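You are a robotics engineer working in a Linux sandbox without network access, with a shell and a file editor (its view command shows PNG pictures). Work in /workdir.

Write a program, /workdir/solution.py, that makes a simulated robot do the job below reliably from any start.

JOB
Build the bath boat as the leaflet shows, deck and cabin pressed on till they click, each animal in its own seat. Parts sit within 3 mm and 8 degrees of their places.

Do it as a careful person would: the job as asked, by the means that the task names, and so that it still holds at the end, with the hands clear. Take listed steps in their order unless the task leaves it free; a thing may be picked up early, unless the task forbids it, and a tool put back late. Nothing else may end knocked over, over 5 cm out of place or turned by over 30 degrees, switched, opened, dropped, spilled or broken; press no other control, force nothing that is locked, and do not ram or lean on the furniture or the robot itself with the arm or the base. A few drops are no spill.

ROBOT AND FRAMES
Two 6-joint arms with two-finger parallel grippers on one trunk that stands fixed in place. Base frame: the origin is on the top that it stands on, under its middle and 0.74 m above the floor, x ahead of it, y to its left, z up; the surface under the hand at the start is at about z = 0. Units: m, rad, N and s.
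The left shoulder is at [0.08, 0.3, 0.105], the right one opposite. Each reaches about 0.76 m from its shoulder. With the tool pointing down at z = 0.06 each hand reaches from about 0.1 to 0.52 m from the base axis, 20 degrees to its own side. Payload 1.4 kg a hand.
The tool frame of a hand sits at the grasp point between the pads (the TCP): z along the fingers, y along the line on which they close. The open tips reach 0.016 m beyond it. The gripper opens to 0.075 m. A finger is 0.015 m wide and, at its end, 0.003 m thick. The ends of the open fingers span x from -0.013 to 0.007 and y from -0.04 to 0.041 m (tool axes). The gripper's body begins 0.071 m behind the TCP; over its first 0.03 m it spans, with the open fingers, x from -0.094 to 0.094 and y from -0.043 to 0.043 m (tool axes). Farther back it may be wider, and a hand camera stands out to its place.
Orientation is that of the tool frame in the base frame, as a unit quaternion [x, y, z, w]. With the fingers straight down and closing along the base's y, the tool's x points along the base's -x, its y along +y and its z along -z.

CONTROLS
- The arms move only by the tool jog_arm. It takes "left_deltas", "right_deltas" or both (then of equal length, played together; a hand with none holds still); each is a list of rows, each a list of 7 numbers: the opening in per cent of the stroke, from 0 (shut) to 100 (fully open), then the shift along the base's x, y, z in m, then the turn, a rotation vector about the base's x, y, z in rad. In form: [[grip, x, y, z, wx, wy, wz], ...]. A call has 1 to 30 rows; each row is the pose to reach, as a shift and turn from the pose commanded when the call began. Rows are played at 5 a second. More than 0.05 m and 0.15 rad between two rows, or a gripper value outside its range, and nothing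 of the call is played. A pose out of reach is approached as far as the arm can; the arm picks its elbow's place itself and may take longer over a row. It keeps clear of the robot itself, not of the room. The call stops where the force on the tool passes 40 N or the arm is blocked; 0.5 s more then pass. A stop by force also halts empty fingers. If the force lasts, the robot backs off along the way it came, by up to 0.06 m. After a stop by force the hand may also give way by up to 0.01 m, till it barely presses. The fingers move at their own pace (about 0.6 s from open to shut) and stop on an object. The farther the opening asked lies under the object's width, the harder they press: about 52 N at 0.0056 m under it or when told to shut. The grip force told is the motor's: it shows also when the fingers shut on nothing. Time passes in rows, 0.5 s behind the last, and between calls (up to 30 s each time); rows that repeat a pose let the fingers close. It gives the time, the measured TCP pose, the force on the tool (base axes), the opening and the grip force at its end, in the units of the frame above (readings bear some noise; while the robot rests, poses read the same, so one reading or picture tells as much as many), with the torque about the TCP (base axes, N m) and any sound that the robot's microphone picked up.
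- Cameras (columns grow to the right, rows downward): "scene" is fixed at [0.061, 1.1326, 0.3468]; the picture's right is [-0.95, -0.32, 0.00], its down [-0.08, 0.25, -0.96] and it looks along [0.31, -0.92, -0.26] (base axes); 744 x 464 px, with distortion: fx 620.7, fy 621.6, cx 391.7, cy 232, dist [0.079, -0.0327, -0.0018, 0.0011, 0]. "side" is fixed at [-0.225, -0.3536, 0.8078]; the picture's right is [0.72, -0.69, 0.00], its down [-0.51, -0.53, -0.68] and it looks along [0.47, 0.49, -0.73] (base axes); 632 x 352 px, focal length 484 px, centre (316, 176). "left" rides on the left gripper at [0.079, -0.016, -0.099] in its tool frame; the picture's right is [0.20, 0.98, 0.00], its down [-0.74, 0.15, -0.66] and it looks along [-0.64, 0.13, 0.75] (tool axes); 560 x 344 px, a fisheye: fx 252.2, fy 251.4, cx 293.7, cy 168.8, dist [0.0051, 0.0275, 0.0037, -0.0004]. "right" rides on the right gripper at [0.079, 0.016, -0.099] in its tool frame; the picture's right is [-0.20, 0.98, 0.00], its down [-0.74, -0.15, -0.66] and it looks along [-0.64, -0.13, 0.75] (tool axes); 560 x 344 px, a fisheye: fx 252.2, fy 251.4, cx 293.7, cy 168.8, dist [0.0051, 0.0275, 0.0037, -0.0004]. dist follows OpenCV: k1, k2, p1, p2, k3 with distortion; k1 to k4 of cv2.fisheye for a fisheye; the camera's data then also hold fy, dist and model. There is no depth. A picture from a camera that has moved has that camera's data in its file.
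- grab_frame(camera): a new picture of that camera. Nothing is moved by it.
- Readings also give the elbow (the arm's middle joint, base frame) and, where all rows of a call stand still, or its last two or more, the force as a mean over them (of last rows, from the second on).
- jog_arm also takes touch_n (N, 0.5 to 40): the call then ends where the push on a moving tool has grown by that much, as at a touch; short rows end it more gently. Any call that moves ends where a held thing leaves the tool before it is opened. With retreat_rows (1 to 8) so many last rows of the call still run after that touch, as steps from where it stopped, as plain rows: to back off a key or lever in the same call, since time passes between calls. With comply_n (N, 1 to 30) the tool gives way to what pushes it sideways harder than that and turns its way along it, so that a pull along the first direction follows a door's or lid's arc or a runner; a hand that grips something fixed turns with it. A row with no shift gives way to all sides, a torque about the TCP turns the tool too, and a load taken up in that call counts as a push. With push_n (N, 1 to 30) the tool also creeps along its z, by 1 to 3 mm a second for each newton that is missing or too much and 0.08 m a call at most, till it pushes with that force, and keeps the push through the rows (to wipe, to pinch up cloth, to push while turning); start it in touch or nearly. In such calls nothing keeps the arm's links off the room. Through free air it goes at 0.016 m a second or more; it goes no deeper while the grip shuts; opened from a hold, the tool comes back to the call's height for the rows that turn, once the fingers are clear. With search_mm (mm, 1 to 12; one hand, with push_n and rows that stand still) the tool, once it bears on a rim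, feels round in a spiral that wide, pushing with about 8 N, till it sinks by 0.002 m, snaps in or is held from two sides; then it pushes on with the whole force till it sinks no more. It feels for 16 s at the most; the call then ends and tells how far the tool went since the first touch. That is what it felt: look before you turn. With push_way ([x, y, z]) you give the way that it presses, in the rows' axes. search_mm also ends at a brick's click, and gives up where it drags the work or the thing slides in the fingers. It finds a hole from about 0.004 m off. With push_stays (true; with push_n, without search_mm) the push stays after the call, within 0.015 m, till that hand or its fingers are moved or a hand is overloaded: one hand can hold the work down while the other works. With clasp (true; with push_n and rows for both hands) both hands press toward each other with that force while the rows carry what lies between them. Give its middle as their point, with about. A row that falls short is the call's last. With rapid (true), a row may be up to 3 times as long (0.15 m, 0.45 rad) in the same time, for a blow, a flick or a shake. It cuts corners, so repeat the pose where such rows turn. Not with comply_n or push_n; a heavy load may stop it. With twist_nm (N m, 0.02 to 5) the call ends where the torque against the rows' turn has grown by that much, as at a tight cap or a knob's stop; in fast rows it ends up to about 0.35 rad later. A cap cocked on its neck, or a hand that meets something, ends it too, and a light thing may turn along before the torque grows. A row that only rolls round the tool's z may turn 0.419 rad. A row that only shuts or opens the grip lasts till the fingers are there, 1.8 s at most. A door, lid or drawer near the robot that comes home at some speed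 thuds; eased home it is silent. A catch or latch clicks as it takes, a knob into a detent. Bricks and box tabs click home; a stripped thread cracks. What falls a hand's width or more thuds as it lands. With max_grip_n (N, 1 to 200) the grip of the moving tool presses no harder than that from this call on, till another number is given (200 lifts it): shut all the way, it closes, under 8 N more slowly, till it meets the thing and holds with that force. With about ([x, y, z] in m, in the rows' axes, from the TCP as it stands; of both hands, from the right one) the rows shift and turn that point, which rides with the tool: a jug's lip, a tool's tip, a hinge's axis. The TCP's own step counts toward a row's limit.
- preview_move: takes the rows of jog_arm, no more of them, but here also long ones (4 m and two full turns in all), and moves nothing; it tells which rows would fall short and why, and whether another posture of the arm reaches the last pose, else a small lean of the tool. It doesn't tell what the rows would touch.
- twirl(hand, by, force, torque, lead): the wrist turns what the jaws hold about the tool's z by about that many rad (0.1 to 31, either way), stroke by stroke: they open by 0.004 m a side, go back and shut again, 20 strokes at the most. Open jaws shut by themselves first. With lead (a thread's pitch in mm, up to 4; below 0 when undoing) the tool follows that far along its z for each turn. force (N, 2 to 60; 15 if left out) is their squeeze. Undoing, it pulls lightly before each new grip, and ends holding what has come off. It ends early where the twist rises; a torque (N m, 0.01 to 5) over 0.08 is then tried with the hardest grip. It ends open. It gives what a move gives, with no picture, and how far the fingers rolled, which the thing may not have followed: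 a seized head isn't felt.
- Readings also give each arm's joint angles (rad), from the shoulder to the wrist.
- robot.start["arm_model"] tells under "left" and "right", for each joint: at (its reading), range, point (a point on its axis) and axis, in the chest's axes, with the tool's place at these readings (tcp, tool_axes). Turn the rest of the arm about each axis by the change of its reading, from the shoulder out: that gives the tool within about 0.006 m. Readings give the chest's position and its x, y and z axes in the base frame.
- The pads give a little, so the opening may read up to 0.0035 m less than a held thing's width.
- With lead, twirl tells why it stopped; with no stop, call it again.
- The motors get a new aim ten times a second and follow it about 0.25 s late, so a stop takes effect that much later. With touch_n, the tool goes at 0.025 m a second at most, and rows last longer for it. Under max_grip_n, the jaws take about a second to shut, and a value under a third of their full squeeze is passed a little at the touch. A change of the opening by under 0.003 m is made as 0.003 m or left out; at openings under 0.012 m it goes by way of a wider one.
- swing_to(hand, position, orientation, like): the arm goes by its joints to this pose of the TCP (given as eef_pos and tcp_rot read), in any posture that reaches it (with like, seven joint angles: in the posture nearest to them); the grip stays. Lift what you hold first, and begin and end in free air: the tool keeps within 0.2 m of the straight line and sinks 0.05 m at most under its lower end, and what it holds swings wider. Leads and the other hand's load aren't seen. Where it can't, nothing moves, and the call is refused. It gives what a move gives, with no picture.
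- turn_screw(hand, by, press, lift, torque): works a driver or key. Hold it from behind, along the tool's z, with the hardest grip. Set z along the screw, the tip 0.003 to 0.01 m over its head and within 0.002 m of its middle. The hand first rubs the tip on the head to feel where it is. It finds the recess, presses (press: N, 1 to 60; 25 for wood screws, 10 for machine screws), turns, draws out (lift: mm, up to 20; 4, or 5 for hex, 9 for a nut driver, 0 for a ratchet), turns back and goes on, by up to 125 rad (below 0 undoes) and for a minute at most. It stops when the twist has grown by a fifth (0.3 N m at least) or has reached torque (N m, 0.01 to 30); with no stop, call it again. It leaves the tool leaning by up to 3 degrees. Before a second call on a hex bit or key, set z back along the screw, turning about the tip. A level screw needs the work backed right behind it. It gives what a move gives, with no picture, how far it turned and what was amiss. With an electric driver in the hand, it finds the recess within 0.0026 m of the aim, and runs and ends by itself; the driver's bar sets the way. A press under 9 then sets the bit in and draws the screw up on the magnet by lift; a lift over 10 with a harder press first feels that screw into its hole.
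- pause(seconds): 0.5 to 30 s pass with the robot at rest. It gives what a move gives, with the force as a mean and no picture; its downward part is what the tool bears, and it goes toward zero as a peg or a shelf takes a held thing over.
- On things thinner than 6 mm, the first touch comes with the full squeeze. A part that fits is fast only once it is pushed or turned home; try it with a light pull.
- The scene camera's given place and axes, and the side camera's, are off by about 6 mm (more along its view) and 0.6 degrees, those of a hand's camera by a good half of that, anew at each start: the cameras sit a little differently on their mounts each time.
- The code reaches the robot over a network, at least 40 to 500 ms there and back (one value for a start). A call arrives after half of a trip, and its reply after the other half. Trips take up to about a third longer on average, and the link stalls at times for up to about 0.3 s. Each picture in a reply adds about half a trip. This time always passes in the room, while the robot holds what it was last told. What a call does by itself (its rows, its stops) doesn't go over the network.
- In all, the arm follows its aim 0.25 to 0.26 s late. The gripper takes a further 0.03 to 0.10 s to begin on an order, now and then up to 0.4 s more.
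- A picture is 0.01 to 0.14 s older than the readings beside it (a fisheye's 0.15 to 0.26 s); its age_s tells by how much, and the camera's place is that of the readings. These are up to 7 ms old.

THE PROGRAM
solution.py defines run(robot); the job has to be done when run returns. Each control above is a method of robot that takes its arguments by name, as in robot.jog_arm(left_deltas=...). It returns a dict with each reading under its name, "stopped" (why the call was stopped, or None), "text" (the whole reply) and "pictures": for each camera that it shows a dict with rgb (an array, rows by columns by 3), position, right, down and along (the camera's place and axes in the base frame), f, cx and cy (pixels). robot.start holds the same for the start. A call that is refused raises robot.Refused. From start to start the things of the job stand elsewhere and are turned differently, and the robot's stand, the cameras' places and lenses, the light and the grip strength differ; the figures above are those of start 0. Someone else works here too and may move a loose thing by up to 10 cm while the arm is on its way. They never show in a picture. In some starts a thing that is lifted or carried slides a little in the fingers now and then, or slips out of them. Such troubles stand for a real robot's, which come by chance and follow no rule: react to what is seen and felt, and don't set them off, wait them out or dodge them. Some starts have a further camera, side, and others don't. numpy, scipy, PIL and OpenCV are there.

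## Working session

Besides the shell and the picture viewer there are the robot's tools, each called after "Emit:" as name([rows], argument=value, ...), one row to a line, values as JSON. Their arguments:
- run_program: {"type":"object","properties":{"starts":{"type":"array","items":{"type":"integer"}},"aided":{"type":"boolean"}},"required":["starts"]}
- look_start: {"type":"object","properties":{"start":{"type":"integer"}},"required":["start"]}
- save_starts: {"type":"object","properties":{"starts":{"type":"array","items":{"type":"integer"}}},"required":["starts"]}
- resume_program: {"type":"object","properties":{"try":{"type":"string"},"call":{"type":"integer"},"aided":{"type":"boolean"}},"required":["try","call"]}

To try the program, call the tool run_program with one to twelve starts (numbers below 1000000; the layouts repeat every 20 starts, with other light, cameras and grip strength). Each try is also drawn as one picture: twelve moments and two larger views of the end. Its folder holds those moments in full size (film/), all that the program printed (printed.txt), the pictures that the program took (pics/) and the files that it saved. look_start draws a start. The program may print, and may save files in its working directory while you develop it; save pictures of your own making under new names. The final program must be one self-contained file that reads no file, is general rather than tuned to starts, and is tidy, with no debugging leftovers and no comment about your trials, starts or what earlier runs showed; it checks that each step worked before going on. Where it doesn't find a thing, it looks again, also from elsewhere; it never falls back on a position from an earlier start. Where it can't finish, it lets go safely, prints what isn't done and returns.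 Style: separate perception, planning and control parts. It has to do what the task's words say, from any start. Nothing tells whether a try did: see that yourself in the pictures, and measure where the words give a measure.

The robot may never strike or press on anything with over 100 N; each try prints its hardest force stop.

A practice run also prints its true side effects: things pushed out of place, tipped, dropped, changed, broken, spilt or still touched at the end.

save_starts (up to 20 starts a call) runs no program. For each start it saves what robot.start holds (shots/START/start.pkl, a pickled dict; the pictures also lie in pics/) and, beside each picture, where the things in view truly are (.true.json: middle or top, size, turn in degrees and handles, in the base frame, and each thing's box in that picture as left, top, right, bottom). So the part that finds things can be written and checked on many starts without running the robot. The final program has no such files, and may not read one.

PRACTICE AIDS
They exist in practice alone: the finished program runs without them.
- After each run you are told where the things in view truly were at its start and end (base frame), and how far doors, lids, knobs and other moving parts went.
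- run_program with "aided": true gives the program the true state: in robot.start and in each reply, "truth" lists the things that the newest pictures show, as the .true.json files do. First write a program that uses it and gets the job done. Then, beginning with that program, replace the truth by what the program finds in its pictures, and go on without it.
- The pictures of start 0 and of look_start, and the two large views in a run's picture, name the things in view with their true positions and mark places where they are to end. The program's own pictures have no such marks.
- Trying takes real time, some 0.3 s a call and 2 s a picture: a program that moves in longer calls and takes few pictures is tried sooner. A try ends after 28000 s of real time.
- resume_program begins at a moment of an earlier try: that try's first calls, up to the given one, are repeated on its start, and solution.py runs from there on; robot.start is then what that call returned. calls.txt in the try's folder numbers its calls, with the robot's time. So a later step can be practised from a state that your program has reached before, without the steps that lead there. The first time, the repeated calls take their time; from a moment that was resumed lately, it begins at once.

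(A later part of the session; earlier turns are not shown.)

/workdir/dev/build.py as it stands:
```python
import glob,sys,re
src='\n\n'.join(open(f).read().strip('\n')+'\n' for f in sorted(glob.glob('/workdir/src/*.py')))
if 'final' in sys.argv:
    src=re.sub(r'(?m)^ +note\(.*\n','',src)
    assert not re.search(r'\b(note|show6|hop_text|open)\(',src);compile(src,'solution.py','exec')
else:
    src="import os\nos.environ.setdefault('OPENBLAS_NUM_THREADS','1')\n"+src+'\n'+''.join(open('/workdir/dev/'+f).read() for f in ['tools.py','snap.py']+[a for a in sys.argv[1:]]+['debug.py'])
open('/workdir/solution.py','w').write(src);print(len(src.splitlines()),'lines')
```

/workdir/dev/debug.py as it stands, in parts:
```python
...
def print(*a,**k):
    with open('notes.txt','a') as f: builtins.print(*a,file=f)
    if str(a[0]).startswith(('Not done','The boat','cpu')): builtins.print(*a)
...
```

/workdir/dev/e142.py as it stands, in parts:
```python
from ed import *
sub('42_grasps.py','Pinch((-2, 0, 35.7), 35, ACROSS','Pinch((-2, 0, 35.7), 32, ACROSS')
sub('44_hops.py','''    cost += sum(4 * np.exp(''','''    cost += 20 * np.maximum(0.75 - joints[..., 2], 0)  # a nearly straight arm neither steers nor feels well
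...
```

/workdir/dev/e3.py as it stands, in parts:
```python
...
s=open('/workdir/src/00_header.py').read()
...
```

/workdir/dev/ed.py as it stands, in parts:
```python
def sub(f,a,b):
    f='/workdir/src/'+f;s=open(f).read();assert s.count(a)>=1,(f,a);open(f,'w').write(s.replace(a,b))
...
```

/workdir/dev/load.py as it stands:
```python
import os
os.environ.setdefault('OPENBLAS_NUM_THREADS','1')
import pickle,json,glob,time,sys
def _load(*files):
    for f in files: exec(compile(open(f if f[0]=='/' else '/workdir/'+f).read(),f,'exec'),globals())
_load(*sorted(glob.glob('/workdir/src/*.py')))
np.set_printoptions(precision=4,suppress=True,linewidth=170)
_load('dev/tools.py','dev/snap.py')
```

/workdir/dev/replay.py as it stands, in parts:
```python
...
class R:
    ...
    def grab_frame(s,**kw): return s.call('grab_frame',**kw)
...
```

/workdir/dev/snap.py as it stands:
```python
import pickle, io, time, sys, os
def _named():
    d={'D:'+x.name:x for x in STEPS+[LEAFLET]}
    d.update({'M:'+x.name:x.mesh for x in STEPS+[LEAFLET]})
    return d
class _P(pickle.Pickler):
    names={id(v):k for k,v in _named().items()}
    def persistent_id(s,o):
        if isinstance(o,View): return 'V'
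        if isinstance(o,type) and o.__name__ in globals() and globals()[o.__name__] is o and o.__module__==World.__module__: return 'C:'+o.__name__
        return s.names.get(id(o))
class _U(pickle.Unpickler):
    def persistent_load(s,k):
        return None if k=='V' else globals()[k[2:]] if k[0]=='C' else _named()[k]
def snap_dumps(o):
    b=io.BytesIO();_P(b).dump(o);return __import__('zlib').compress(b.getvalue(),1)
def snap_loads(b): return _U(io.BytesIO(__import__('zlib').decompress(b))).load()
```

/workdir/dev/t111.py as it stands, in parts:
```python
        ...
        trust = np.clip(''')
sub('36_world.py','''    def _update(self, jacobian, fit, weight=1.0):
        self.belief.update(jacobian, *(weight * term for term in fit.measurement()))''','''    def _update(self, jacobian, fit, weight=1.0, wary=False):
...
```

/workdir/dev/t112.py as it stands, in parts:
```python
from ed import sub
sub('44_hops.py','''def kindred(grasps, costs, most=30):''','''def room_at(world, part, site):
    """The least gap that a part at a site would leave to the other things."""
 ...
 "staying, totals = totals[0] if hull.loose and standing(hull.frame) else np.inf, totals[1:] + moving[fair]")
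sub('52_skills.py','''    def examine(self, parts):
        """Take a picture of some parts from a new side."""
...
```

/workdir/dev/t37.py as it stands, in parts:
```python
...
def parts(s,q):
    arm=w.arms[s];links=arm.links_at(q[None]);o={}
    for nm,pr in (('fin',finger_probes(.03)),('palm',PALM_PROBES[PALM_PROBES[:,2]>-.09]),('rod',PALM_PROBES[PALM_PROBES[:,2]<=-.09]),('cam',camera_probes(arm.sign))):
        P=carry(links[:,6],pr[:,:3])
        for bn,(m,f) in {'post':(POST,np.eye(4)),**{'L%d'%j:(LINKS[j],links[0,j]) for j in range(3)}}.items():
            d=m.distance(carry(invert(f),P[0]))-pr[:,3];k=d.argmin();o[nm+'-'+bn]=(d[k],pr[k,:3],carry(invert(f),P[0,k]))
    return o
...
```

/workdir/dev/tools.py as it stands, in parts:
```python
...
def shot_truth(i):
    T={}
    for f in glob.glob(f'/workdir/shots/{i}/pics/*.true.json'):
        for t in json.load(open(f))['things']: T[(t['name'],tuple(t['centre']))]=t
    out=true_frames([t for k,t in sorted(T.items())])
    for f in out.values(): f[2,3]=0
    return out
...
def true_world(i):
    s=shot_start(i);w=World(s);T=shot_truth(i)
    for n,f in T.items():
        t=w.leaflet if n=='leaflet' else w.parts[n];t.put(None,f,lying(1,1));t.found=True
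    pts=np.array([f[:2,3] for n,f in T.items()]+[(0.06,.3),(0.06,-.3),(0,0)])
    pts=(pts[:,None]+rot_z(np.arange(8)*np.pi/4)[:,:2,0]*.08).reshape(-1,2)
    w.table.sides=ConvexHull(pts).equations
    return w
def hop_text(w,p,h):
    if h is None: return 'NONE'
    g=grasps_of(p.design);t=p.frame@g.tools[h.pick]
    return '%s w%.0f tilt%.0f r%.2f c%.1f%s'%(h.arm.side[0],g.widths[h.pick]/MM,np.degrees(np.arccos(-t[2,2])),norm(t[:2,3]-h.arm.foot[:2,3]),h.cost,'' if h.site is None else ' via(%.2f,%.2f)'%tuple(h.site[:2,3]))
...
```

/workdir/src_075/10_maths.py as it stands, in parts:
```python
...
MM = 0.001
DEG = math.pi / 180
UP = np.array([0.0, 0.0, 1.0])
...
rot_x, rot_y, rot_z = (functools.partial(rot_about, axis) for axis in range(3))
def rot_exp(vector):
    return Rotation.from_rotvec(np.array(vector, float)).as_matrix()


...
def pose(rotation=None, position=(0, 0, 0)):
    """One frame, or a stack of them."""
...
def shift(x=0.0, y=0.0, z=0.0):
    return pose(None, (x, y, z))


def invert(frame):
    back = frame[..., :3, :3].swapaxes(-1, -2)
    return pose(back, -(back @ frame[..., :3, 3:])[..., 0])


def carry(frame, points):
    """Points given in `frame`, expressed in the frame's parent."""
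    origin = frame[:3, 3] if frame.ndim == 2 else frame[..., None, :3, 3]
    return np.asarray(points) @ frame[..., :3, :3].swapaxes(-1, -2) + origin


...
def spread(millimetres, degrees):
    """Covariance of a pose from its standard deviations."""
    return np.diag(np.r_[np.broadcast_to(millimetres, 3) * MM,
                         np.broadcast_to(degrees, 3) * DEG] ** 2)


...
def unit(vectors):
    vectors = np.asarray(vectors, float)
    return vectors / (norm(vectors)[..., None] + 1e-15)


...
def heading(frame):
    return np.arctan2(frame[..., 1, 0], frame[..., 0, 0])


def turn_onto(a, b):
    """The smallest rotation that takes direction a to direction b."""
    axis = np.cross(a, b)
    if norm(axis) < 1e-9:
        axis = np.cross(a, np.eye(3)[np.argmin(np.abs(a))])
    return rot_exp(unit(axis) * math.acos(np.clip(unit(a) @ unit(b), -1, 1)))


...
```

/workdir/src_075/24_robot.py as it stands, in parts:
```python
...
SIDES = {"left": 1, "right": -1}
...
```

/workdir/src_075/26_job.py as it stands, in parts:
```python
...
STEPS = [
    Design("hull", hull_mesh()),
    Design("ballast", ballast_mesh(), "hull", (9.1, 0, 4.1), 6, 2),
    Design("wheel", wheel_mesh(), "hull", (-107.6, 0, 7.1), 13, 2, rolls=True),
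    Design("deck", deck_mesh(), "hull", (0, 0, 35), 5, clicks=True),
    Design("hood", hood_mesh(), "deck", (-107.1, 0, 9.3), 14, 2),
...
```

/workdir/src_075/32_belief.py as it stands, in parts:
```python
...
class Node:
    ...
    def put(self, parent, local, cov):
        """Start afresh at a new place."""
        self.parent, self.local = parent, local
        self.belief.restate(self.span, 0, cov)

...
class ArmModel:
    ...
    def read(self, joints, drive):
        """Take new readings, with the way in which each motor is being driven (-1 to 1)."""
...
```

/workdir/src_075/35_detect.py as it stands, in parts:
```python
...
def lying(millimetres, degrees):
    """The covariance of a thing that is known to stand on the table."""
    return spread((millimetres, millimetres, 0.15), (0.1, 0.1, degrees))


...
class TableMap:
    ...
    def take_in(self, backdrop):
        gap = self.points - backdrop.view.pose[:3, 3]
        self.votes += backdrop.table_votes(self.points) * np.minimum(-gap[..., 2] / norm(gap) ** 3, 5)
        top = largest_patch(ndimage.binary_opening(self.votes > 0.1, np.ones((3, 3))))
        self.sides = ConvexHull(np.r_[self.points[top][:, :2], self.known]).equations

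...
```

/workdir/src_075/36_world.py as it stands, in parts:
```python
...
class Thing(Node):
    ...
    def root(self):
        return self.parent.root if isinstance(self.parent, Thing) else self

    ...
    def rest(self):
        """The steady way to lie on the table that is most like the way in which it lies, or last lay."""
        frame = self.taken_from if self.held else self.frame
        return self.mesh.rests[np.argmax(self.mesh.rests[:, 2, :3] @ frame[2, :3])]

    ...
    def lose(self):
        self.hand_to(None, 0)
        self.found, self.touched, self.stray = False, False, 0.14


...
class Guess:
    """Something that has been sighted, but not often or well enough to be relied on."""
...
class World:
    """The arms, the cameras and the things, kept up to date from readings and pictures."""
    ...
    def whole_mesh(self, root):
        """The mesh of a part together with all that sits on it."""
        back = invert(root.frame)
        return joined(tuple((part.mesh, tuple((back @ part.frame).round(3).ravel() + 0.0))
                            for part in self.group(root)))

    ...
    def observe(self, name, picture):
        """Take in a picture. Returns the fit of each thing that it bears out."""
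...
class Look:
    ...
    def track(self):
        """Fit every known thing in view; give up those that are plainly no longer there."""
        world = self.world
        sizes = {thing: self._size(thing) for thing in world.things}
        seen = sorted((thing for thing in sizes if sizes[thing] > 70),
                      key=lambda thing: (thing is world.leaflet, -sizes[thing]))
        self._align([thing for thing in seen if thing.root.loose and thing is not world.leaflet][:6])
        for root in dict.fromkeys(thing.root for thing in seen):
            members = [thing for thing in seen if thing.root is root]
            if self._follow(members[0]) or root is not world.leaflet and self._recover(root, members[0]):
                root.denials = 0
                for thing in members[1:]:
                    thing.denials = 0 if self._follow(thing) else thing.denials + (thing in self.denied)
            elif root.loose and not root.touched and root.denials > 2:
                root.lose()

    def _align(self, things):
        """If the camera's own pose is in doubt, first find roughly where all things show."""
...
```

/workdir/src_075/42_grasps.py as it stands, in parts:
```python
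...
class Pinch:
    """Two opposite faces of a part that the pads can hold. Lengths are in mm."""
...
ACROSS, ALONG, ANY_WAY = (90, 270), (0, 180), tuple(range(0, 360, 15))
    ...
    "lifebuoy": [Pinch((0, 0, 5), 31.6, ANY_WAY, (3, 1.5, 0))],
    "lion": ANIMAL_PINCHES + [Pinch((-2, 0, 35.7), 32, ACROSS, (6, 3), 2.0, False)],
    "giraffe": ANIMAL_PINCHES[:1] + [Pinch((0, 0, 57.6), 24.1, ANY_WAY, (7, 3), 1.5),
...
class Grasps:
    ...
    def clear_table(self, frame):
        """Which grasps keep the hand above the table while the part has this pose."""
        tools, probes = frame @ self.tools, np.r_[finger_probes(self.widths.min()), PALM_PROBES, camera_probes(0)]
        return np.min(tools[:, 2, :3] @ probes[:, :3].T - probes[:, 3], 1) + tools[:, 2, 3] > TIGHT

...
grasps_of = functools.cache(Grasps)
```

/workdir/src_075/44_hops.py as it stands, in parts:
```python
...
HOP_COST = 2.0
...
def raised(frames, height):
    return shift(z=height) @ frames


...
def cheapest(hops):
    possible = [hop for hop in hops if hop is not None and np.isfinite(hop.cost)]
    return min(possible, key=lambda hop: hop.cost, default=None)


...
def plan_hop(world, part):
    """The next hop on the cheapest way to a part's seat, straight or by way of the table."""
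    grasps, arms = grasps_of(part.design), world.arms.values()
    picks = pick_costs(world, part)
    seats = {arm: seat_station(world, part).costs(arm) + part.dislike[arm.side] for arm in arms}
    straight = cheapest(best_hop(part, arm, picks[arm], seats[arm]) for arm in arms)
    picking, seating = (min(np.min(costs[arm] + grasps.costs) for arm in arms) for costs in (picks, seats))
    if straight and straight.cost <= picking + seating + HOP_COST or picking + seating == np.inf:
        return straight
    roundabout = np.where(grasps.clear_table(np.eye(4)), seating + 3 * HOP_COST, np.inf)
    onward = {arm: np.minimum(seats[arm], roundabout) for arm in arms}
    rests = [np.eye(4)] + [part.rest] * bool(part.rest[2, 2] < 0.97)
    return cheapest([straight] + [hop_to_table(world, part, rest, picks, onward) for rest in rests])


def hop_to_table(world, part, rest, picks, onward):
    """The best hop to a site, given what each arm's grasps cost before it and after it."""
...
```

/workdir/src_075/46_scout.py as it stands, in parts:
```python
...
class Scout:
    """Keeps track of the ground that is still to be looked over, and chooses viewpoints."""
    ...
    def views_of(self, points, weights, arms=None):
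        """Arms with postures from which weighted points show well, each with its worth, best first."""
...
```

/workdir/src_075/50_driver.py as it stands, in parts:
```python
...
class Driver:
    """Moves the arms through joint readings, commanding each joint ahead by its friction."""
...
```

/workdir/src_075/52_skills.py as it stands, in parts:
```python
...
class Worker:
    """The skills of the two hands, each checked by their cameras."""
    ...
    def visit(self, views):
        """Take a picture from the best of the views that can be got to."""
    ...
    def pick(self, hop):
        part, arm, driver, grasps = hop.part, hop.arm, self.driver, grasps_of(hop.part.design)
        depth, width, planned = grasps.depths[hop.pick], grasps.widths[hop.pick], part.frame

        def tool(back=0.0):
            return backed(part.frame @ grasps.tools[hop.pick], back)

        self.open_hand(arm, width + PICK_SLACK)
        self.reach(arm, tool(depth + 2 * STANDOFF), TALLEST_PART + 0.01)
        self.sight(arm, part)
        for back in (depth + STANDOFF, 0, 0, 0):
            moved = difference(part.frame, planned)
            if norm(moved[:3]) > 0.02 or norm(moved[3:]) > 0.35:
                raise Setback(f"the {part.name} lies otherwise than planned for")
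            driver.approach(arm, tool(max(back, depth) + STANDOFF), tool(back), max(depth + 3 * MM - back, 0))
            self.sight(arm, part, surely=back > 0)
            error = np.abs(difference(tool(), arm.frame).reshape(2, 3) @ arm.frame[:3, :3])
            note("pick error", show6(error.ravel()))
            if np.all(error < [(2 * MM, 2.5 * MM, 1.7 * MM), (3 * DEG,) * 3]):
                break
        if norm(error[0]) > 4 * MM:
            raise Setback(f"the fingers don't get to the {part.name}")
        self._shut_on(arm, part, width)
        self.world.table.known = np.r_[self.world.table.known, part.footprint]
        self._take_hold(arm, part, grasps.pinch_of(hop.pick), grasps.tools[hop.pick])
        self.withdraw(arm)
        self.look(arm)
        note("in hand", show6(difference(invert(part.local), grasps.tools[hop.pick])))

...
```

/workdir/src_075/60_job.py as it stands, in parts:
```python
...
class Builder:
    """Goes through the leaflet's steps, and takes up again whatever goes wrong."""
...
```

```bash
cd /workdir/dev; cat > t113.py <<'EOF'
from ed import sub
sub('36_world.py','''root.denials > 2:
                root.lose()
''','''root.denials > 2:
                root.lose()
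                world.guesses.append(Guess(world.whole_mesh(root), root.frame, 1.9))  # still to be kept clear of
''')
sub('52_skills.py','''max(depth + 3 * MM - back, 0))
''','''max(depth + 3 * MM - back, 0))
            if back == 0:
                part.denials = -2  # in the fingers' shadow it may be too dark to be known
''')
sub('44_hops.py','''    roundabout = np.where(grasps.clear_table(np.eye(4)), seating + 3 * HOP_COST, np.inf)
    onward = {arm: np.minimum(seats[arm], roundabout) for arm in arms}
    rests = [np.eye(4)] + [part.rest] * bool(part.rest[2, 2] < 0.97)
    return cheapest([straight] + [hop_to_table(world, part, rest, picks, onward) for rest in rests])
''','''
    def hops(goal, rests):
        """Hops that leave the part as in `goal`, or lying so that one more hop can."""
        roundabout = np.where(grasps.clear_table(goal), seating + 3 * HOP_COST, np.inf)
        onward = {arm: np.minimum(seats[arm], roundabout) for arm in arms}
        return [hop_to_table(world, part, rest, picks, onward) for rest in [goal, *rests]]

    if part.rest[2, 2] > 0.97:
        return cheapest([straight, *hops(np.eye(4), [])])
    return cheapest([straight, *hops(np.eye(4), [part.rest])]) or cheapest(hops(atilt(part), part.mesh.rests[1:]))


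def atilt(part):
    """A fallen part stood up all but a little, which leaves the hand more room; let go, it rights itself."""
    frame = pose(rot_exp(unit(np.cross(part.rest[2, :3], UP)) * 10 * DEG))
    return raised(frame, -carry(frame, part.mesh.corners)[:, 2].min())
''')
EOF
cat ed.py; PYTHONPATH=. python3 t113.py
cat > e162.py <<'EOF'
# planning for a fallen figure beside the built boat: e162.py START NAME
from load import *
import load
for f in sys.argv[3:]: load._load('dev/'+f)
st=int(sys.argv[1]);name=sys.argv[2]
def setup():
    w=true_world(st);H=pose(rot_z(89*DEG),np.array([0.298,0.173,0]));w.parts['hull'].put(None,H,lying(1,1))
    for d in STEPS[1:]:
        if d.name==name: break
        w.parts[d.name].put(w.parts[d.base],shift(*np.array(d.seat)*MM),spread(.5,.5))
    return w
def lie(p,up,head,xy):
    R=turn_onto(np.array(up,float),UP);ax=R[:,2];R=rot_z(head-math.atan2(ax[1],ax[0]))@R
    f=pose(R,np.array([*xy,0]));f[:2,3]-=(R@p.mesh.middle)[:2]
    return raised(f,-carry(f,p.mesh.corners)[:,2].min())
w=setup();p=w.parts[name]
ups=[r[2,:3] for r in p.mesh.rests[1:]]+[(1,0,0)]*(name=='lion')
for up in ups:
  for head in (-0.5,2.0):
    p.put(None,lie(p,up,head,(0.421,0.126)),spread(1,1));out=[];t=time.time()
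    for k in range(5):
        h=load.plan_hop(w,p);out.append(hop_text(w,p,h))
        if h is None or h.site is None: break
        g=grasps_of(p.design);f=h.site@g.tools[h.place]@invert(g.tools[h.pick]);out[-1]+=' k%s up%s'%(g.kinds[h.pick,:2].astype(int),f[2,:3].round(2))
        if f[2,2]>0.97: f=pose(rot_z(heading(f)),f[:3,3]*[1,1,0])
        p.put(None,f,spread(1,1))
    print(np.round(up,2),head,'%.0fs'%(time.time()-t),' -> '.join(out),flush=True)
EOF
(timeout 250 python3 e162.py 369 lion > o1.txt 2>&1 &) ; timeout 250 python3 e162.py 369 fox > o2.txt 2>&1; cat o1.txt o2.txt
```

```text
def sub(f,a,b):
    f='/workdir/src/'+f;s=open(f).read();assert s.count(a)>=1,(f,a);open(f,'w').write(s.replace(a,b))
def between(f,a,b,new):
    f='/workdir/src/'+f;s=open(f).read();i=s.index(a);j=s.index(b,i) if b else len(s);open(f,'w').write(s[:i]+new+s[j:])
[0.98 0.2  0.  ] -0.5 15s l w24 tilt11 r0.38 c14.0 via(0.22,-0.12) k[  0 -90] up[0.98 0.2  0.  ] -> r w32 tilt23 r0.26 c9.2 via(0.12,0.13) k[  2 -70] up[0.17 0.03 0.98] -> l w24 tilt0 r0.18 c0.1
[0.98 0.2  0.  ] 2.0 14s l w24 tilt4 r0.40 c13.8 via(0.25,-0.10) k[ 0 90] up[0.98 0.2  0.  ] -> r w32 tilt23 r0.28 c9.2 via(0.12,0.13) k[  2 -70] up[0.17 0.03 0.98] -> l w24 tilt0 r0.18 c0.1
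[ 0.92 -0.38  0.01] -0.5 3s NONE
[ 0.92 -0.38  0.01] 2.0 12s l w24 tilt8 r0.40 c17.4 via(0.30,-0.15) k[ 0 90] up[0.98 0.2  0.  ] -> r w32 tilt23 r0.31 c9.2 via(0.12,0.13) k[  2 -70] up[0.17 0.03 0.98] -> l w24 tilt0 r0.18 c0.1
[-0.73 -0.69  0.01] -0.5 4s l w24 tilt2 r0.38 c9.4 via(0.12,0.13) k[  0 -90] up[-0.73 -0.69  0.01] -> r w24 tilt49 r0.40 c4.2 via(0.22,-0.07) k[ 0 40] up[0. 0. 1.] -> l w24 tilt0 r0.41 c0.1
[-0.73 -0.69  0.01] 2.0 4s l w24 tilt2 r0.40 c9.1 via(0.17,-0.10) k[ 0 90] up[-0.73 -0.69  0.01] -> l w24 tilt49 r0.38 c4.3 via(0.45,0.05) k[ 0 40] up[0. 0. 1.] -> l w24 tilt10 r0.45 c0.2
[-0.73  0.69  0.01] -0.5 7s l w24 tilt2 r0.38 c9.3 via(0.10,-0.12) k[  0 -90] up[-0.73  0.69  0.01] -> l w24 tilt49 r0.42 c5.2 via(0.45,0.05) k[ 0 40] up[0. 0. 1.] -> l w24 tilt10 r0.45 c0.2
[-0.73  0.69  0.01] 2.0 8s l w24 tilt2 r0.40 c8.7 via(0.22,-0.10) k[ 0 90] up[-0.73  0.69  0.01] -> l w24 tilt49 r0.40 c4.3 via(0.45,0.05) k[ 0 40] up[0. 0. 1.] -> l w24 tilt10 r0.45 c0.2
[-0.84  0.   -0.54] -0.5 6s r w24 tilt36 r0.55 c9.4 via(0.17,-0.15) k[   0 -100] up[-0.73 -0.69  0.01] -> r w24 tilt30 r0.21 c5.6 via(0.45,0.05) k[  1 -60] up[-0. -0.  1.] -> l w24 tilt10 r0.45 c0.2
[-0.84  0.   -0.54] 2.0 8s l w24 tilt43 r0.40 c9.9 via(0.30,-0.12) k[ 0 90] up[-0.73 -0.69  0.01] -> l w24 tilt34 r0.47 c5.7 via(0.22,-0.10) k[  1 -55] up[-0.  0.  1.] -> l w24 tilt0 r0.43 c0.2
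[1 0 0] -0.5 12s l w24 tilt0 r0.38 c13.9 via(0.22,-0.12) k[  0 -90] up[0.98 0.2  0.  ] -> r w32 tilt23 r0.26 c9.2 via(0.12,0.13) k[  2 -70] up[0.17 0.03 0.98] -> l w24 tilt0 r0.18 c0.1
[1 0 0] 2.0 8s l w32 tilt30 r0.38 c7.3 via(0.30,-0.12) k[ 2 60] up[0.17 0.03 0.98] -> l w24 tilt20 r0.48 c0.5
[-0.56 -0.83  0.  ] -0.5 8s l w24 tilt4 r0.38 c9.5 via(0.12,0.13) k[  0 -90] up[-0.56 -0.83  0.  ] -> r w24 tilt50 r0.40 c4.3 via(0.27,-0.07) k[ 0 40] up[ 0. -0.  1.] -> l w24 tilt0 r0.43 c0.2
[-0.56 -0.83  0.  ] 2.0 7s l w24 tilt4 r0.40 c9.2 via(0.20,-0.10) k[ 0 90] up[-0.56 -0.83  0.  ] -> l w24 tilt50 r0.39 c5.1 via(0.30,-0.02) k[ 0 40] up[ 0. -0.  1.] -> l w24 tilt0 r0.40 c0.2
[-0.56  0.83  0.  ] -0.5 5s l w24 tilt4 r0.38 c9.3 via(0.15,0.13) k[  0 -90] up[-0.56  0.83  0.  ] -> r w24 tilt50 r0.40 c4.5 via(0.22,-0.07) k[ 0 40] up[0. 0. 1.] -> l w24 tilt0 r0.41 c0.2
[-0.56  0.83  0.  ] 2.0 7s l w24 tilt4 r0.40 c9.3 via(0.20,-0.10) k[ 0 90] up[-0.56  0.83  0.  ] -> l w24 tilt50 r0.39 c4.8 via(0.32,-0.05) k[ 0 40] up[0. 0. 1.] -> l w24 tilt0 r0.43 c0.4
[ 0.2  -0.98  0.  ] -0.5 14s l w24 tilt4 r0.38 c9.5 via(0.32,-0.07) k[  0 -90] up[ 0.2  -0.98  0.  ] -> r w24 tilt41 r0.31 c4.5 via(0.35,-0.07) k[ 0 50] up[ 0.03 -0.17  0.98] -> l w24 tilt10 r0.47 c1.4
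[ 0.2  -0.98  0.  ] 2.0 15s l w24 tilt4 r0.40 c9.3 via(0.20,-0.10) k[ 0 90] up[ 0.2  -0.98  0.  ] -> l w24 tilt41 r0.39 c7.2 via(0.17,0.20) k[ 0 50] up[ 0.03 -0.17  0.98] -> l w24 tilt0 r0.14 c1.9
[0.2  0.98 0.  ] -0.5 12s l w24 tilt4 r0.38 c9.5 via(0.12,0.13) k[  0 -90] up[0.2  0.98 0.  ] -> r w24 tilt41 r0.40 c4.5 via(0.22,-0.07) k[ 0 50] up[0.03 0.17 0.98] -> l w24 tilt0 r0.41 c0.2
[0.2  0.98 0.  ] 2.0 9s l w24 tilt41 r0.40 c7.9 via(0.40,0.10) k[ 0 50] up[0.03 0.17 0.98] -> l w24 tilt0 r0.39 c0.1
[0.83 0.56 0.  ] -0.5 5s l w24 tilt4 r0.38 c9.3 via(0.12,0.13) k[  0 -90] up[0.83 0.56 0.  ] -> r w24 tilt50 r0.40 c4.3 via(0.22,-0.07) k[ 0 40] up[ 0. -0.  1.] -> l w24 tilt0 r0.41 c0.2
[0.83 0.56 0.  ] 2.0 6s l w24 tilt4 r0.40 c9.3 via(0.20,-0.10) k[ 0 90] up[0.83 0.56 0.  ] -> l w24 tilt50 r0.39 c4.2 via(0.15,-0.07) k[ 0 40] up[ 0. -0.  1.] -> l w24 tilt0 r0.38 c0.1
[ 0.83 -0.56  0.  ] -0.5 5s l w24 tilt4 r0.38 c9.6 via(0.40,-0.05) k[  0 -90] up[ 0.83 -0.56  0.  ] -> r w24 tilt50 r0.39 c4.2 via(0.15,-0.07) k[ 0 40] up[0. 0. 1.] -> l w24 tilt0 r0.38 c0.1
[ 0.83 -0.56  0.  ] 2.0 6s l w24 tilt4 r0.40 c9.2 via(0.22,-0.10) k[ 0 90] up[ 0.83 -0.56  0.  ] -> l w24 tilt50 r0.40 c4.3 via(0.15,-0.07) k[ 0 40] up[0. 0. 1.] -> l w24 tilt0 r0.38 c0.2
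[-0.73  0.   -0.68] -0.5 9s l w24 tilt33 r0.39 c10.5 via(0.37,-0.05) k[   0 -130] up[-0.56  0.83  0.  ] -> r w24 tilt32 r0.40 c6.5 via(0.42,0.08) k[  1 -60] up[-0.  0.  1.] -> l w24 tilt0 r0.42 c0.2
[-0.73  0.   -0.68] 2.0 9s l w24 tilt42 r0.39 c12.6 via(0.45,-0.02) k[  0 100] up[-0.56 -0.83  0.  ] -> l w24 tilt32 r0.49 c5.9 via(0.27,-0.07) k[  1 -60] up[-0. -0.  1.] -> l w24 tilt0 r0.43 c0.2
```

```bash
cd /workdir/dev; cat > t114.py <<'EOF'
from ed import sub
sub('42_grasps.py','''ANIMAL_PINCHES + [Pinch((-2, 0, 35.7), 32, ACROSS, (6, 3), 2.0, False)],''','''ANIMAL_PINCHES + [Pinch((-2, 0, 35.7), 32, ACROSS, (6, 3), 2.0, False),
                              Pinch((-2, 0, 35.7), 31.5, (75, 105, 255, 285), (6, 3), 4.0, False)],''')
EOF
PYTHONPATH=. python3 t114.py; (timeout 200 python3 e162.py 369 lion > o1.txt 2>&1 &) 
cat > ifall.py <<'EOF'
# resume with the boat built up to the lifebuoy (start 369); the lion is sought anyhow near its place
HULL_AT=pose(rot_z(89*DEG),np.array([0.298,0.173,0]))
_winit=Worker.__init__
def _winit1(s,robot):
    start=dict(robot.start);start['pictures']={}
    for cam in ('scene','left','right'): start['pictures'][cam]=robot.grab_frame(camera=cam)['pictures'][cam]
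    s.world=w=World(start);s.driver,s.scout=Driver(robot,w),Scout(w)
    h=w.parts['hull'];h.put(None,HULL_AT,lying(4,2));h.found=True
    for d in STEPS[1:11]:
        p=w.parts[d.name];p.put(w.parts[d.base],shift(*np.array(d.seat)*MM),spread(.5,1));p.found=True
    T=shot_truth(369)
    for n in ('leaflet','giraffe','fox'):
        t=w.leaflet if n=='leaflet' else w.parts[n];t.put(None,T[n],lying(8,8));t.found=True
    w.table.known=np.r_[w.table.known,np.array([f[:2,3] for n,f in T.items() if n!='leaflet'])]
    l=w.parts['lion'];l.put(None,shift(0.375,0.132),lying(1,1));l.lose()
    for name,picture in sorted(start['pictures'].items(),key=lambda item:item[0] in SIDES): s.scout.take_in(w.observe(name,picture))
    for arm in w.arms.values():
        for k in range(4):
            views=s.scout.views_of(np.array([[0.3,0.17,0.05],[0.42,0.12,0]]),np.ones(2),[arm]);s.visit(views)
Worker.__init__=_winit1
_binit=Builder.__init__
def _binit1(s,robot):
    _binit(s,robot);s.done={s.world.parts[d.name] for d in STEPS[:11]}
Builder.__init__=_binit1
EOF
grep -n "class TableMap" -A50 ../src/35_detect.py | head -70; cat ../src/46_scout.py | head -60; sleep 100; cat o1.txt
```

```text
217:class TableMap:
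218-    """Where the table has been seen."""
219-
220-    CELL = 0.01
221-
222-    def __init__(self):
223-        x, y = np.meshgrid(np.arange(-0.5, 1.1, self.CELL), np.arange(-1.2, 1.2, self.CELL), indexing="ij")
224-        self.points = np.stack([x, y, np.zeros_like(x)], -1)
225-        self.votes = np.zeros(x.shape)
226-        self.known = np.array([(x, 0.33 * sign) for x in (0.03, 0.1) for sign in BOTH] + [(0, 0)])  # what it bears
227-        self.sides = ConvexHull(self.known).equations
228-
229-    def take_in(self, backdrop):
230-        gap = self.points - backdrop.view.pose[:3, 3]
231-        self.votes += backdrop.table_votes(self.points) * np.minimum(-gap[..., 2] / norm(gap) ** 3, 5)
232-        top = largest_patch(ndimage.binary_opening(self.votes > 0.1, np.ones((3, 3))))
233-        self.sides = ConvexHull(np.r_[self.points[top][:, :2], self.known]).equations
234-
235-    def inside(self, points):
236-        """How far points lie within what looks like the table."""
237-        return depth_within(self.sides, points)
238-
239-    def surely_inside(self, points, things):
240-        """How far points lie within the ground between all that stands or stood on the table."""
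241-        ground = np.concatenate([self.known] + [thing.footprint for thing in things if thing.loose])
242-        return depth_within(ConvexHull(ground).equations, points)
# ======================================================================================
# Planning: where to look and where to wait
# ======================================================================================

SAFE_HEIGHT = 0.1  # a hand above this clears every loose part, known or not


def random_postures(count, low, high):
    """Joints with the bearing, shoulder, elbow, outward lean, side lean and roll within bounds."""
    joints = RANDOM.uniform(low, high, (count, 6))
    joints[:, 3] = np.pi - joints[:, 1] - joints[:, 2] - joints[:, 3]
    joints[:, 4] += np.pi / 2
    return joints[np.isfinite(strain(joints))]


def in_the_clear(world, room, joints):
    """Whether postures are fit to stay in: high enough, over the table and away from all things."""
    over_table = world.table.inside(room.arm.links_at(joints)[:, 6, :3, 3]) > 0
    return (room.heights(joints) > SAFE_HEIGHT) & over_table & (room.clearance(joints) > 0.02)


def waiting_postures(world, arm, other_links):
    """Folded postures that suit the other arm's next posture, those that leave most room first."""
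    room = Room.as_it_is(world, arm)
    joints = np.r_[random_postures(400, (-2.0, -0.6, 1.7, 0, -0.1, -0.3), (2.0, -0.2, 2.3, 0.5, 0.1, 0.3)),
                   random_postures(200, (-2.3, -0.2, 1.0, 0, -0.1, -0.3), (0.5, 0.5, 2.0, 0.5, 0.1, 0.3))]
    joints = joints[in_the_clear(world, room, joints)]
    room.avoid(other_links)
    places = arm.links_at(joints)[:, 3:, :3, 3]
    inward = np.max(-arm.sign * places[..., 1], 1) + 0.15 * np.max(places[..., 0], 1)
    way, gaps = norm((joints - arm.joints) * JOINT_PACE), room.clearance(joints).clip(max=0.02)
    return joints[np.argsort(inward + 0.1 * way - 100 * gaps)]


class Scout:
    """Keeps track of the ground that is still to be looked over, and chooses viewpoints."""

    def __init__(self, world):
        self.world = world
        x, y = np.meshgrid(np.arange(-0.24, 0.85, 0.03), np.arange(-1.05, 1.06, 0.03))
        spots = np.c_[x.ravel(), y.ravel(), np.full(x.size, 0.015)]
        self.spots = spots[in_work_zone(spots)]
        self.need = np.ones(len(self.spots))
        self.eyes = []  # whence the pictures were taken

    def renew(self, around=None):
        """Make all ground worth another look, most of all around a point."""
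        self.need = np.ones(len(self.spots))
        if around is not None:
            self.need += 12 * np.exp(-norm((self.spots - around)[:, :2]) / 0.08)

    def take_in(self, look):
        self.eyes.append(look.view.pose[:3, 3])
        sharpness = self._sharpness(look.view, carry(invert(look.view.pose), self.spots))
        if self.world.missing:
            shown = Backdrop(look.view, self.world.bodies()).shows(self.spots)
            self.need *= 1 - 0.75 * sharpness * np.where(shown, 1, 0.3)

    @staticmethod
    def _sharpness(view, points):
[0.98 0.2  0.  ] -0.5 9s l w24 tilt11 r0.38 c13.1 via(0.17,-0.12) k[  0 -90] up[0.98 0.2  0.  ] -> r w32 tilt30 r0.22 c8.2 via(0.12,0.13) k[  3 -60] up[-0. -0.  1.] -> l w24 tilt0 r0.18 c0.2
[0.98 0.2  0.  ] 2.0 7s l w24 tilt11 r0.40 c13.0 via(0.27,-0.15) k[ 0 80] up[0.98 0.2  0.  ] -> r w32 tilt30 r0.24 c8.3 via(0.12,0.13) k[  3 -60] up[-0. -0.  1.] -> l w24 tilt0 r0.18 c0.2
[ 0.92 -0.38  0.01] -0.5 4s l w24 tilt13 r0.38 c16.8 via(0.27,-0.12) k[   0 -100] up[ 0.92 -0.38  0.01] -> r w32 tilt30 r0.29 c8.5 via(0.12,0.13) k[  3 -60] up[0. 0. 1.] -> l w24 tilt0 r0.18 c0.1
[ 0.92 -0.38  0.01] 2.0 5s l w24 tilt8 r0.40 c13.5 via(0.15,-0.07) k[ 0 90] up[ 0.92 -0.38  0.01] -> r w32 tilt30 r0.26 c8.5 via(0.12,0.13) k[  3 -60] up[0. 0. 1.] -> l w24 tilt0 r0.18 c0.1
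[-0.73 -0.69  0.01] -0.5 4s l w24 tilt2 r0.38 c9.4 via(0.12,0.13) k[  0 -90] up[-0.73 -0.69  0.01] -> r w24 tilt49 r0.40 c4.2 via(0.22,-0.07) k[ 0 40] up[0. 0. 1.] -> l w24 tilt0 r0.41 c0.1
[-0.73 -0.69  0.01] 2.0 4s l w24 tilt2 r0.40 c9.1 via(0.17,-0.10) k[ 0 90] up[-0.73 -0.69  0.01] -> l w24 tilt49 r0.38 c4.3 via(0.45,0.05) k[ 0 40] up[0. 0. 1.] -> l w24 tilt10 r0.45 c0.2
[-0.73  0.69  0.01] -0.5 7s l w24 tilt2 r0.38 c9.3 via(0.10,-0.12) k[  0 -90] up[-0.73  0.69  0.01] -> l w24 tilt49 r0.42 c5.2 via(0.45,0.05) k[ 0 40] up[0. 0. 1.] -> l w24 tilt10 r0.45 c0.2
[-0.73  0.69  0.01] 2.0 8s l w24 tilt2 r0.40 c8.7 via(0.22,-0.10) k[ 0 90] up[-0.73  0.69  0.01] -> l w24 tilt49 r0.40 c4.3 via(0.45,0.05) k[ 0 40] up[0. 0. 1.] -> l w24 tilt10 r0.45 c0.2
[-0.84  0.   -0.54] -0.5 6s r w24 tilt36 r0.55 c9.4 via(0.17,-0.15) k[   0 -100] up[-0.73 -0.69  0.01] -> r w24 tilt30 r0.21 c5.6 via(0.45,0.05) k[  1 -60] up[-0. -0.  1.] -> l w24 tilt10 r0.45 c0.2
[-0.84  0.   -0.54] 2.0 8s l w24 tilt43 r0.40 c9.9 via(0.30,-0.12) k[ 0 90] up[-0.73 -0.69  0.01] -> l w24 tilt34 r0.47 c5.7 via(0.22,-0.10) k[  1 -55] up[-0.  0.  1.] -> l w24 tilt0 r0.43 c0.2
[1 0 0] -0.5 6s l w24 tilt0 r0.38 c13.0 via(0.17,-0.12) k[  0 -90] up[0.98 0.2  0.  ] -> r w32 tilt30 r0.22 c8.2 via(0.12,0.13) k[  3 -60] up[-0. -0.  1.] -> l w24 tilt0 r0.18 c0.2
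[1 0 0] 2.0 7s l w24 tilt10 r0.40 c13.2 via(0.27,-0.10) k[ 0 80] up[0.98 0.2  0.  ] -> r w32 tilt30 r0.28 c8.2 via(0.12,0.13) k[  3 -60] up[-0. -0.  1.] -> l w24 tilt0 r0.18 c0.2
```

```bash
cd /workdir/dev; python3 - <<'EOF'
from load import *
T=shot_truth(369)
s='T369='+repr({n:(round(float(f[0,3]),4),round(float(f[1,3]),4),round(float(heading(f)),3)) for n,f in T.items()})
print(s)
t=open('ifall.py').read().replace("T=shot_truth(369)","T={n:pose(rot_z(a),np.array([x,y,0])) for n,(x,y,a) in T369.items()}")
open('ifall.py','w').write(s+'\n'+t)
EOF
python3 build.py ifall.py
```

```text
T369={'hull': (0.49, -0.066, -3.142), 'ballast': (0.143, -0.241, -2.321), 'wheel': (0.695, -0.039, 1.745), 'deck': (0.682, -0.19, 3.124), 'hood': (0.26, -0.183, -1.571), 'cabin': (0.263, -0.018, -2.758), 'roof': (0.729, 0.129, -0.349), 'aft funnel': (0.346, -0.207, 0.75), 'fore funnel': (0.424, -0.194, 2.967), 'mast': (0.426, 0.0925, 2.059), 'lifebuoy': (0.525, 0.023, 0.419), 'lion': (0.375, 0.132, 2.566), 'giraffe': (0.0069, -0.1383, 1.937), 'fox': (0.2154, 0.0975, 1.012), 'leaflet': (0.453, -0.363, -1.553)}
3625 lines
```

Emit:
resume_program(try="075_start369", call=496)

```text
start 369: the program ran to its end; ended at 1695 s after 267 calls; force stops 0; side effects: none; picture: runs/077_start369/film.png
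truly, at the start (base frame, m): boat hull middle [0.49, -0.066, 0.02], turned -180.0 degrees; ballast weight middle [0.143, -0.241, 0.008], turned -133.0 degrees; paddle wheel middle [0.695, -0.039, 0.022], turned 100.0 degrees; wheel hood middle [0.26, -0.183, 0.008], turned -90.0 degrees; cabin roof middle [0.729, 0.129, 0.012], turned -20.0 degrees; boat funnel middle [0.424, -0.194, 0.017], turned 170.0 degrees; boat funnel middle [0.346, -0.207, 0.017], turned 43.0 degrees; flag mast middle [0.43, 0.085, 0.034], turned 118.0 degrees; toy lifebuoy middle [0.525, 0.023, 0.005], turned 24.0 degrees; toy lion middle [0.375, 0.132, 0.026], turned 147.0 degrees; toy giraffe middle [0.006, -0.136, 0.035], turned 111.0 degrees; toy fox middle [0.217, 0.1, 0.027], turned 58.0 degrees; boat deck middle [0.682, -0.19, 0.013], turned 179.0 degrees; boat cabin middle [0.263, -0.018, 0.017], turned -158.0 degrees; boat leaflet middle [0.453, -0.363, 0.133], turned -179.0 degrees
truly, at the end (base frame, m): boat hull middle [0.299, 0.172, 0.02], turned 89.0 degrees; ballast weight middle [0.299, 0.183, 0.012], turned 89.0 degrees; paddle wheel middle [0.296, 0.065, 0.03], turned 88.0 degrees; wheel hood middle [0.297, 0.065, 0.053], turned -92.0 degrees; cabin roof middle [0.298, 0.133, 0.085], turned -92.0 degrees; boat funnel middle [0.297, 0.111, 0.102], turned -146.0 degrees; boat funnel middle [0.298, 0.155, 0.102], turned 102.0 degrees; flag mast middle [0.297, 0.125, 0.119], turned 86.0 degrees; toy lifebuoy middle [0.301, 0.278, 0.05], turned 74.0 degrees; toy lion middle [0.3, 0.235, 0.071], turned 89.0 degrees; toy giraffe middle [0.278, 0.196, 0.08], turned 88.0 degrees; toy fox middle [0.321, 0.196, 0.072], turned 85.0 degrees; boat deck middle [0.299, 0.171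, 0.048], turned 88.0 degrees; boat cabin middle [0.298, 0.133, 0.062], turned -92.0 degrees; boat leaflet middle [0.453, -0.363, 0.133], turned -179.0 degrees
The boat is built.
cpu 118 calls 267 rss 365
```

```bash
cd /workdir; grep -v "overrun\|^    #" runs/077_start369/notes.txt | cut -c1-170 | head -120
```

```text
    turn giraffe 3 [-0.007 -0.002 -0.002  0.    -0.002 -0.006 -0.016 -0.024 -0.041 -0.065 -0.054 -0.011]
          rivals [(89, np.float64(-0.0)), (86, np.float64(-0.01)), (88, np.float64(-0.01)), (52, np.float64(-0.68))] [-52, -31, 222, 359, 348, 235, -315]
          rivals [(115, np.float64(-0.04)), (109, np.float64(-0.04)), (114, np.float64(-0.03)), (106, np.float64(-0.04))] [-177, -55, 658, 539, 561, 613, -401]
          rivals [] [-125, -129, -102, -105, -141, -90, -426]
          rivals [] [-125, -121, -252, -160, -160, -111, -425]
    == lion lion l w24 tilt12 r0.38 c13.1 via(0.25,-0.07)
    site 0.03
    pick error [1.6 1.2 40.3 | 0.8 0.9 0.5]
    pick error [0.2 1.0 1.1 | 0.3 0.8 0.3]
    width 0.023 0.023600000000000003
    shift lion 20.8 0.41 0.44 [2.8 -1.6 1.1 | -4.7 3.6 4.1]
    in hand [0.3 0.9 -3.0 | -4.0 2.4 4.0]
    shift lion 4.8 0.4 0.37 [1.3 -0.8 -3.5 | -2.5 -2.2 -1.1]
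    put [-0.2 0.3 1.0 | -0.0 0.1 0.5] 4.93
    == lion lion r w32 tilt31 r0.29 c8.4 via(0.15,0.05)
    site 0.03
    pick error [1.1 1.4 26.6 | 0.2 1.4 0.1]
    pick error [0.8 0.7 0.8 | 0.1 0.4 0.1]
    width 0.0308 0.0315
    in hand [0.7 0.1 -0.1 | -0.8 0.1 -0.5]
    put [2.2 2.0 0.3 | 0.3 -0.5 -0.1] 2.54
    == lion lion l w24 tilt0 r0.26 c0.1
    pick error [2.7 0.1 56.5 | 0.3 0.2 0.2]
    pick error [0.6 0.4 0.0 | 0.2 0.2 0.0]
    width 0.0222 0.023600000000000003
    in hand [0.1 -0.7 -1.0 | 1.2 -0.5 1.2]
    shift lion 27.3 0.45 0.49 [-1.9 -1.0 0.1 | -1.5 3.0 -0.5]
    hover [-1.7 3.0 3.8 | 3.0 1.6 -0.3] [0.3 0.3 0.5 | 0.5 0.5 0.8]
    shift lion 14.8 0.44 0.45 [1.7 1.0 0.3 | 1.6 -3.0 0.3]
    hover [0.1 -2.0 2.9 | -2.9 -1.3 -0.0] [0.3 0.3 0.5 | 0.5 0.5 0.7]
    hover [1.4 -0.5 3.3 | -0.2 -0.5 0.1] [0.3 0.3 0.5 | 0.4 0.4 0.7]
    hover [0.6 -0.5 2.6 | 0.1 -0.1 0.1] [0.3 0.3 0.4 | 0.4 0.4 0.7]
    enter [-0.4 0.0 -5.0 | -0.1 -0.0 -0.2] 2.0
    home [-0.6 0.0 1.5 | -0.1 0.0 -0.2] 7.23 
    seated True [-1.2 -0.4 1.3 | -0.7 0.3 1.1]
    seated True [-0.3 -1.1 1.2 | -2.0 -0.7 0.6]
    inspect lifebuoy 4 [0.0 0.0 0.0 | 0.0 0.0 -0.0]
The lifebuoy has left its seat.
          rivals [(53, np.float64(1.0))] [-13, 6, -13, -1, 5, 0, 94]
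          rivals [(-2, np.float64(0.26))] [-14, 7, 7, 14, 4, 1, -73]
          rivals [] [-195, -186, -93, -101, -98, -93, 11]
          rivals [] [-161, -156, -74, -65, -67, -64, 7]
          rivals [] [-144, -119, -73, -107, -67, -44, 8]
          rivals [(-20, np.float64(0.26)), (-20, np.float64(0.29))] [-15, 0, 5, 14, 6, 13, 2]
          rivals [(112, np.float64(1.0))] [-38, -57, -41, -33, -48, -40, 168]
    == lifebuoy lifebuoy l w32 tilt0 r0.23 c1.4
    pick error [0.5 0.4 18.6 | 0.1 0.4 0.4]
    pick error [0.8 0.2 0.6 | 0.4 0.5 0.0]
    width 0.03 0.0316
    in hand [-0.8 0.3 0.1 | -0.2 -0.3 0.3]
    hover [-0.1 -0.1 3.3 | -0.2 0.1 0.3] [0.3 0.3 0.4 | 0.6 0.6 0.6]
    enter [-0.2 -0.4 -4.7 | -0.1 0.2 0.2] 1.53
    home [-0.4 -0.1 0.3 | -0.0 -0.4 -0.0] 4.63 
    seated True [-0.7 0.2 1.0 | 0.0 0.3 0.0]
    == giraffe giraffe r w24 tilt10 r0.17 c3.2 via(0.17,-0.05)
    site 0.03
    turn giraffe 9 [-0.259 -0.202 -0.124 -0.11  -0.173 -0.196 -0.211 -0.195 -0.081 -0.007 -0.199 -0.307]
At the giraffe: the giraffe lies otherwise than planned for.
    mishap 
    == giraffe giraffe r w24 tilt20 r0.17 c3.7 via(0.17,-0.05)
    site 0.03
    pick error [2.3 2.7 71.7 | 0.3 0.5 0.1]
    pick error [0.3 0.3 0.1 | 0.9 0.0 0.2]
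    width 0.0226 0.023600000000000003
    in hand [0.3 0.3 -0.6 | 0.4 0.6 0.6]
    put [-1.5 0.6 0.1 | 0.3 0.1 0.4] 3.91
    == giraffe giraffe l w24 tilt0 r0.36 c0.7
    recovered hull [-2.4 3.1 0.6 | 0.3 0.1 -0.3]
    recovered giraffe [-2.3 3.5 -0.1 | 0.1 0.1 -0.2]
    recovered fox [-1.9 3.2 -0.0 | 0.0 0.0 -10.6]
    pick error [3.9 5.3 72.7 | 0.5 0.3 0.0]
    pick error [0.4 0.2 0.1 | 0.0 0.2 0.1]
    width 0.0222 0.023600000000000003
    in hand [-0.4 0.1 -0.1 | 0.1 0.1 -0.4]
    recovered hull [-0.0 -1.1 -0.1 | -0.2 0.2 -0.2]
    hover [-0.0 0.9 3.2 | -0.0 -0.1 -0.1] [0.2 0.2 0.3 | 0.4 0.3 0.8]
    recovered hull [-0.3 -0.6 -0.4 | 0.0 0.2 -0.3]
    hover [-0.7 -0.6 3.3 | 0.1 -0.1 -0.1] [0.2 0.2 0.3 | 0.4 0.3 0.8]
    hover [-0.8 0.1 2.8 | 0.1 -0.1 -0.1] [0.2 0.2 0.3 | 0.4 0.3 0.8]
    enter [-0.7 0.1 -0.3 | -0.0 -0.2 -0.2] 7.82
    hover [-0.8 0.5 2.8 | -0.0 0.0 -0.3] [0.2 0.2 0.3 | 0.4 0.3 0.8]
    hover [-1.2 -0.8 3.2 | -0.1 0.0 -0.3] [0.2 0.3 0.3 | 0.4 0.3 0.8]
    hover [-0.6 0.1 3.9 | 0.0 0.1 0.2] [0.3 0.3 0.3 | 0.4 0.3 0.8]
    enter [-0.2 0.3 -5.4 | 0.3 -0.0 -0.0] 3.95
    home [-0.3 0.2 1.0 | 0.3 0.1 0.1] 6.27 
    seated True [-0.7 0.1 0.7 | 0.5 0.5 0.7]
    seated True [-0.3 0.2 0.9 | 0.6 -0.8 0.3]
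    == fox fox l w24 tilt20 r0.25 c2.3
    pick error [0.5 1.7 33.7 | 0.0 0.0 0.5]
    pick error [1.9 0.1 1.1 | 0.1 0.6 0.0]
    width 0.0218 0.024100000000000003
    in hand [0.8 -1.7 1.5 | 0.3 -1.0 0.6]
    hover [0.9 -0.5 2.9 | -0.5 -0.1 -0.2] [0.3 0.3 0.3 | 0.4 0.4 1.0]
    hover [0.8 -0.4 3.3 | -0.1 -0.2 0.0] [0.3 0.3 0.3 | 0.4 0.4 1.0]
    enter [0.5 -0.4 -5.0 | -0.1 -0.2 -0.1] 1.62
    home [0.3 -0.3 1.0 | -0.1 -0.2 -0.1] 5.92 
    seated True [0.3 -0.2 0.1 | 0.7 -0.5 -1.3]
    seated True [0.1 0.3 0.9 | 0.4 -0.7 -4.2]
    inspect hood 0 [0.5 -1.3 -0.1 | 0.3 0.1 0.1]
    inspect roof 0 [-0.5 0.1 1.1 | -0.1 0.4 0.2]
    inspect aft funnel 0 [-0.2 -0.2 0.6 | -0.1 -1.0 -0.0]
    inspect fore funnel 0 [-0.9 0.1 0.9 | 0.4 -0.4 0.0]
    inspect mast 0 [-0.5 0.4 0.7 | 0.2 -0.6 -2.2]
    inspect lifebuoy 0 [-0.6 0.1 -0.0 | 0.7 -0.7 0.0]
    inspect lion 0 [-0.4 0.1 0.3 | 0.8 -0.8 0.1]
    inspect giraffe 0 [-0.7 -0.0 0.7 | 0.7 -0.0 0.9]
    inspect fox 0 [-0.4 0.4 0.2 | 0.7 -0.3 -3.0]
The boat is built.
cpu 118 calls 267 rss 365
```

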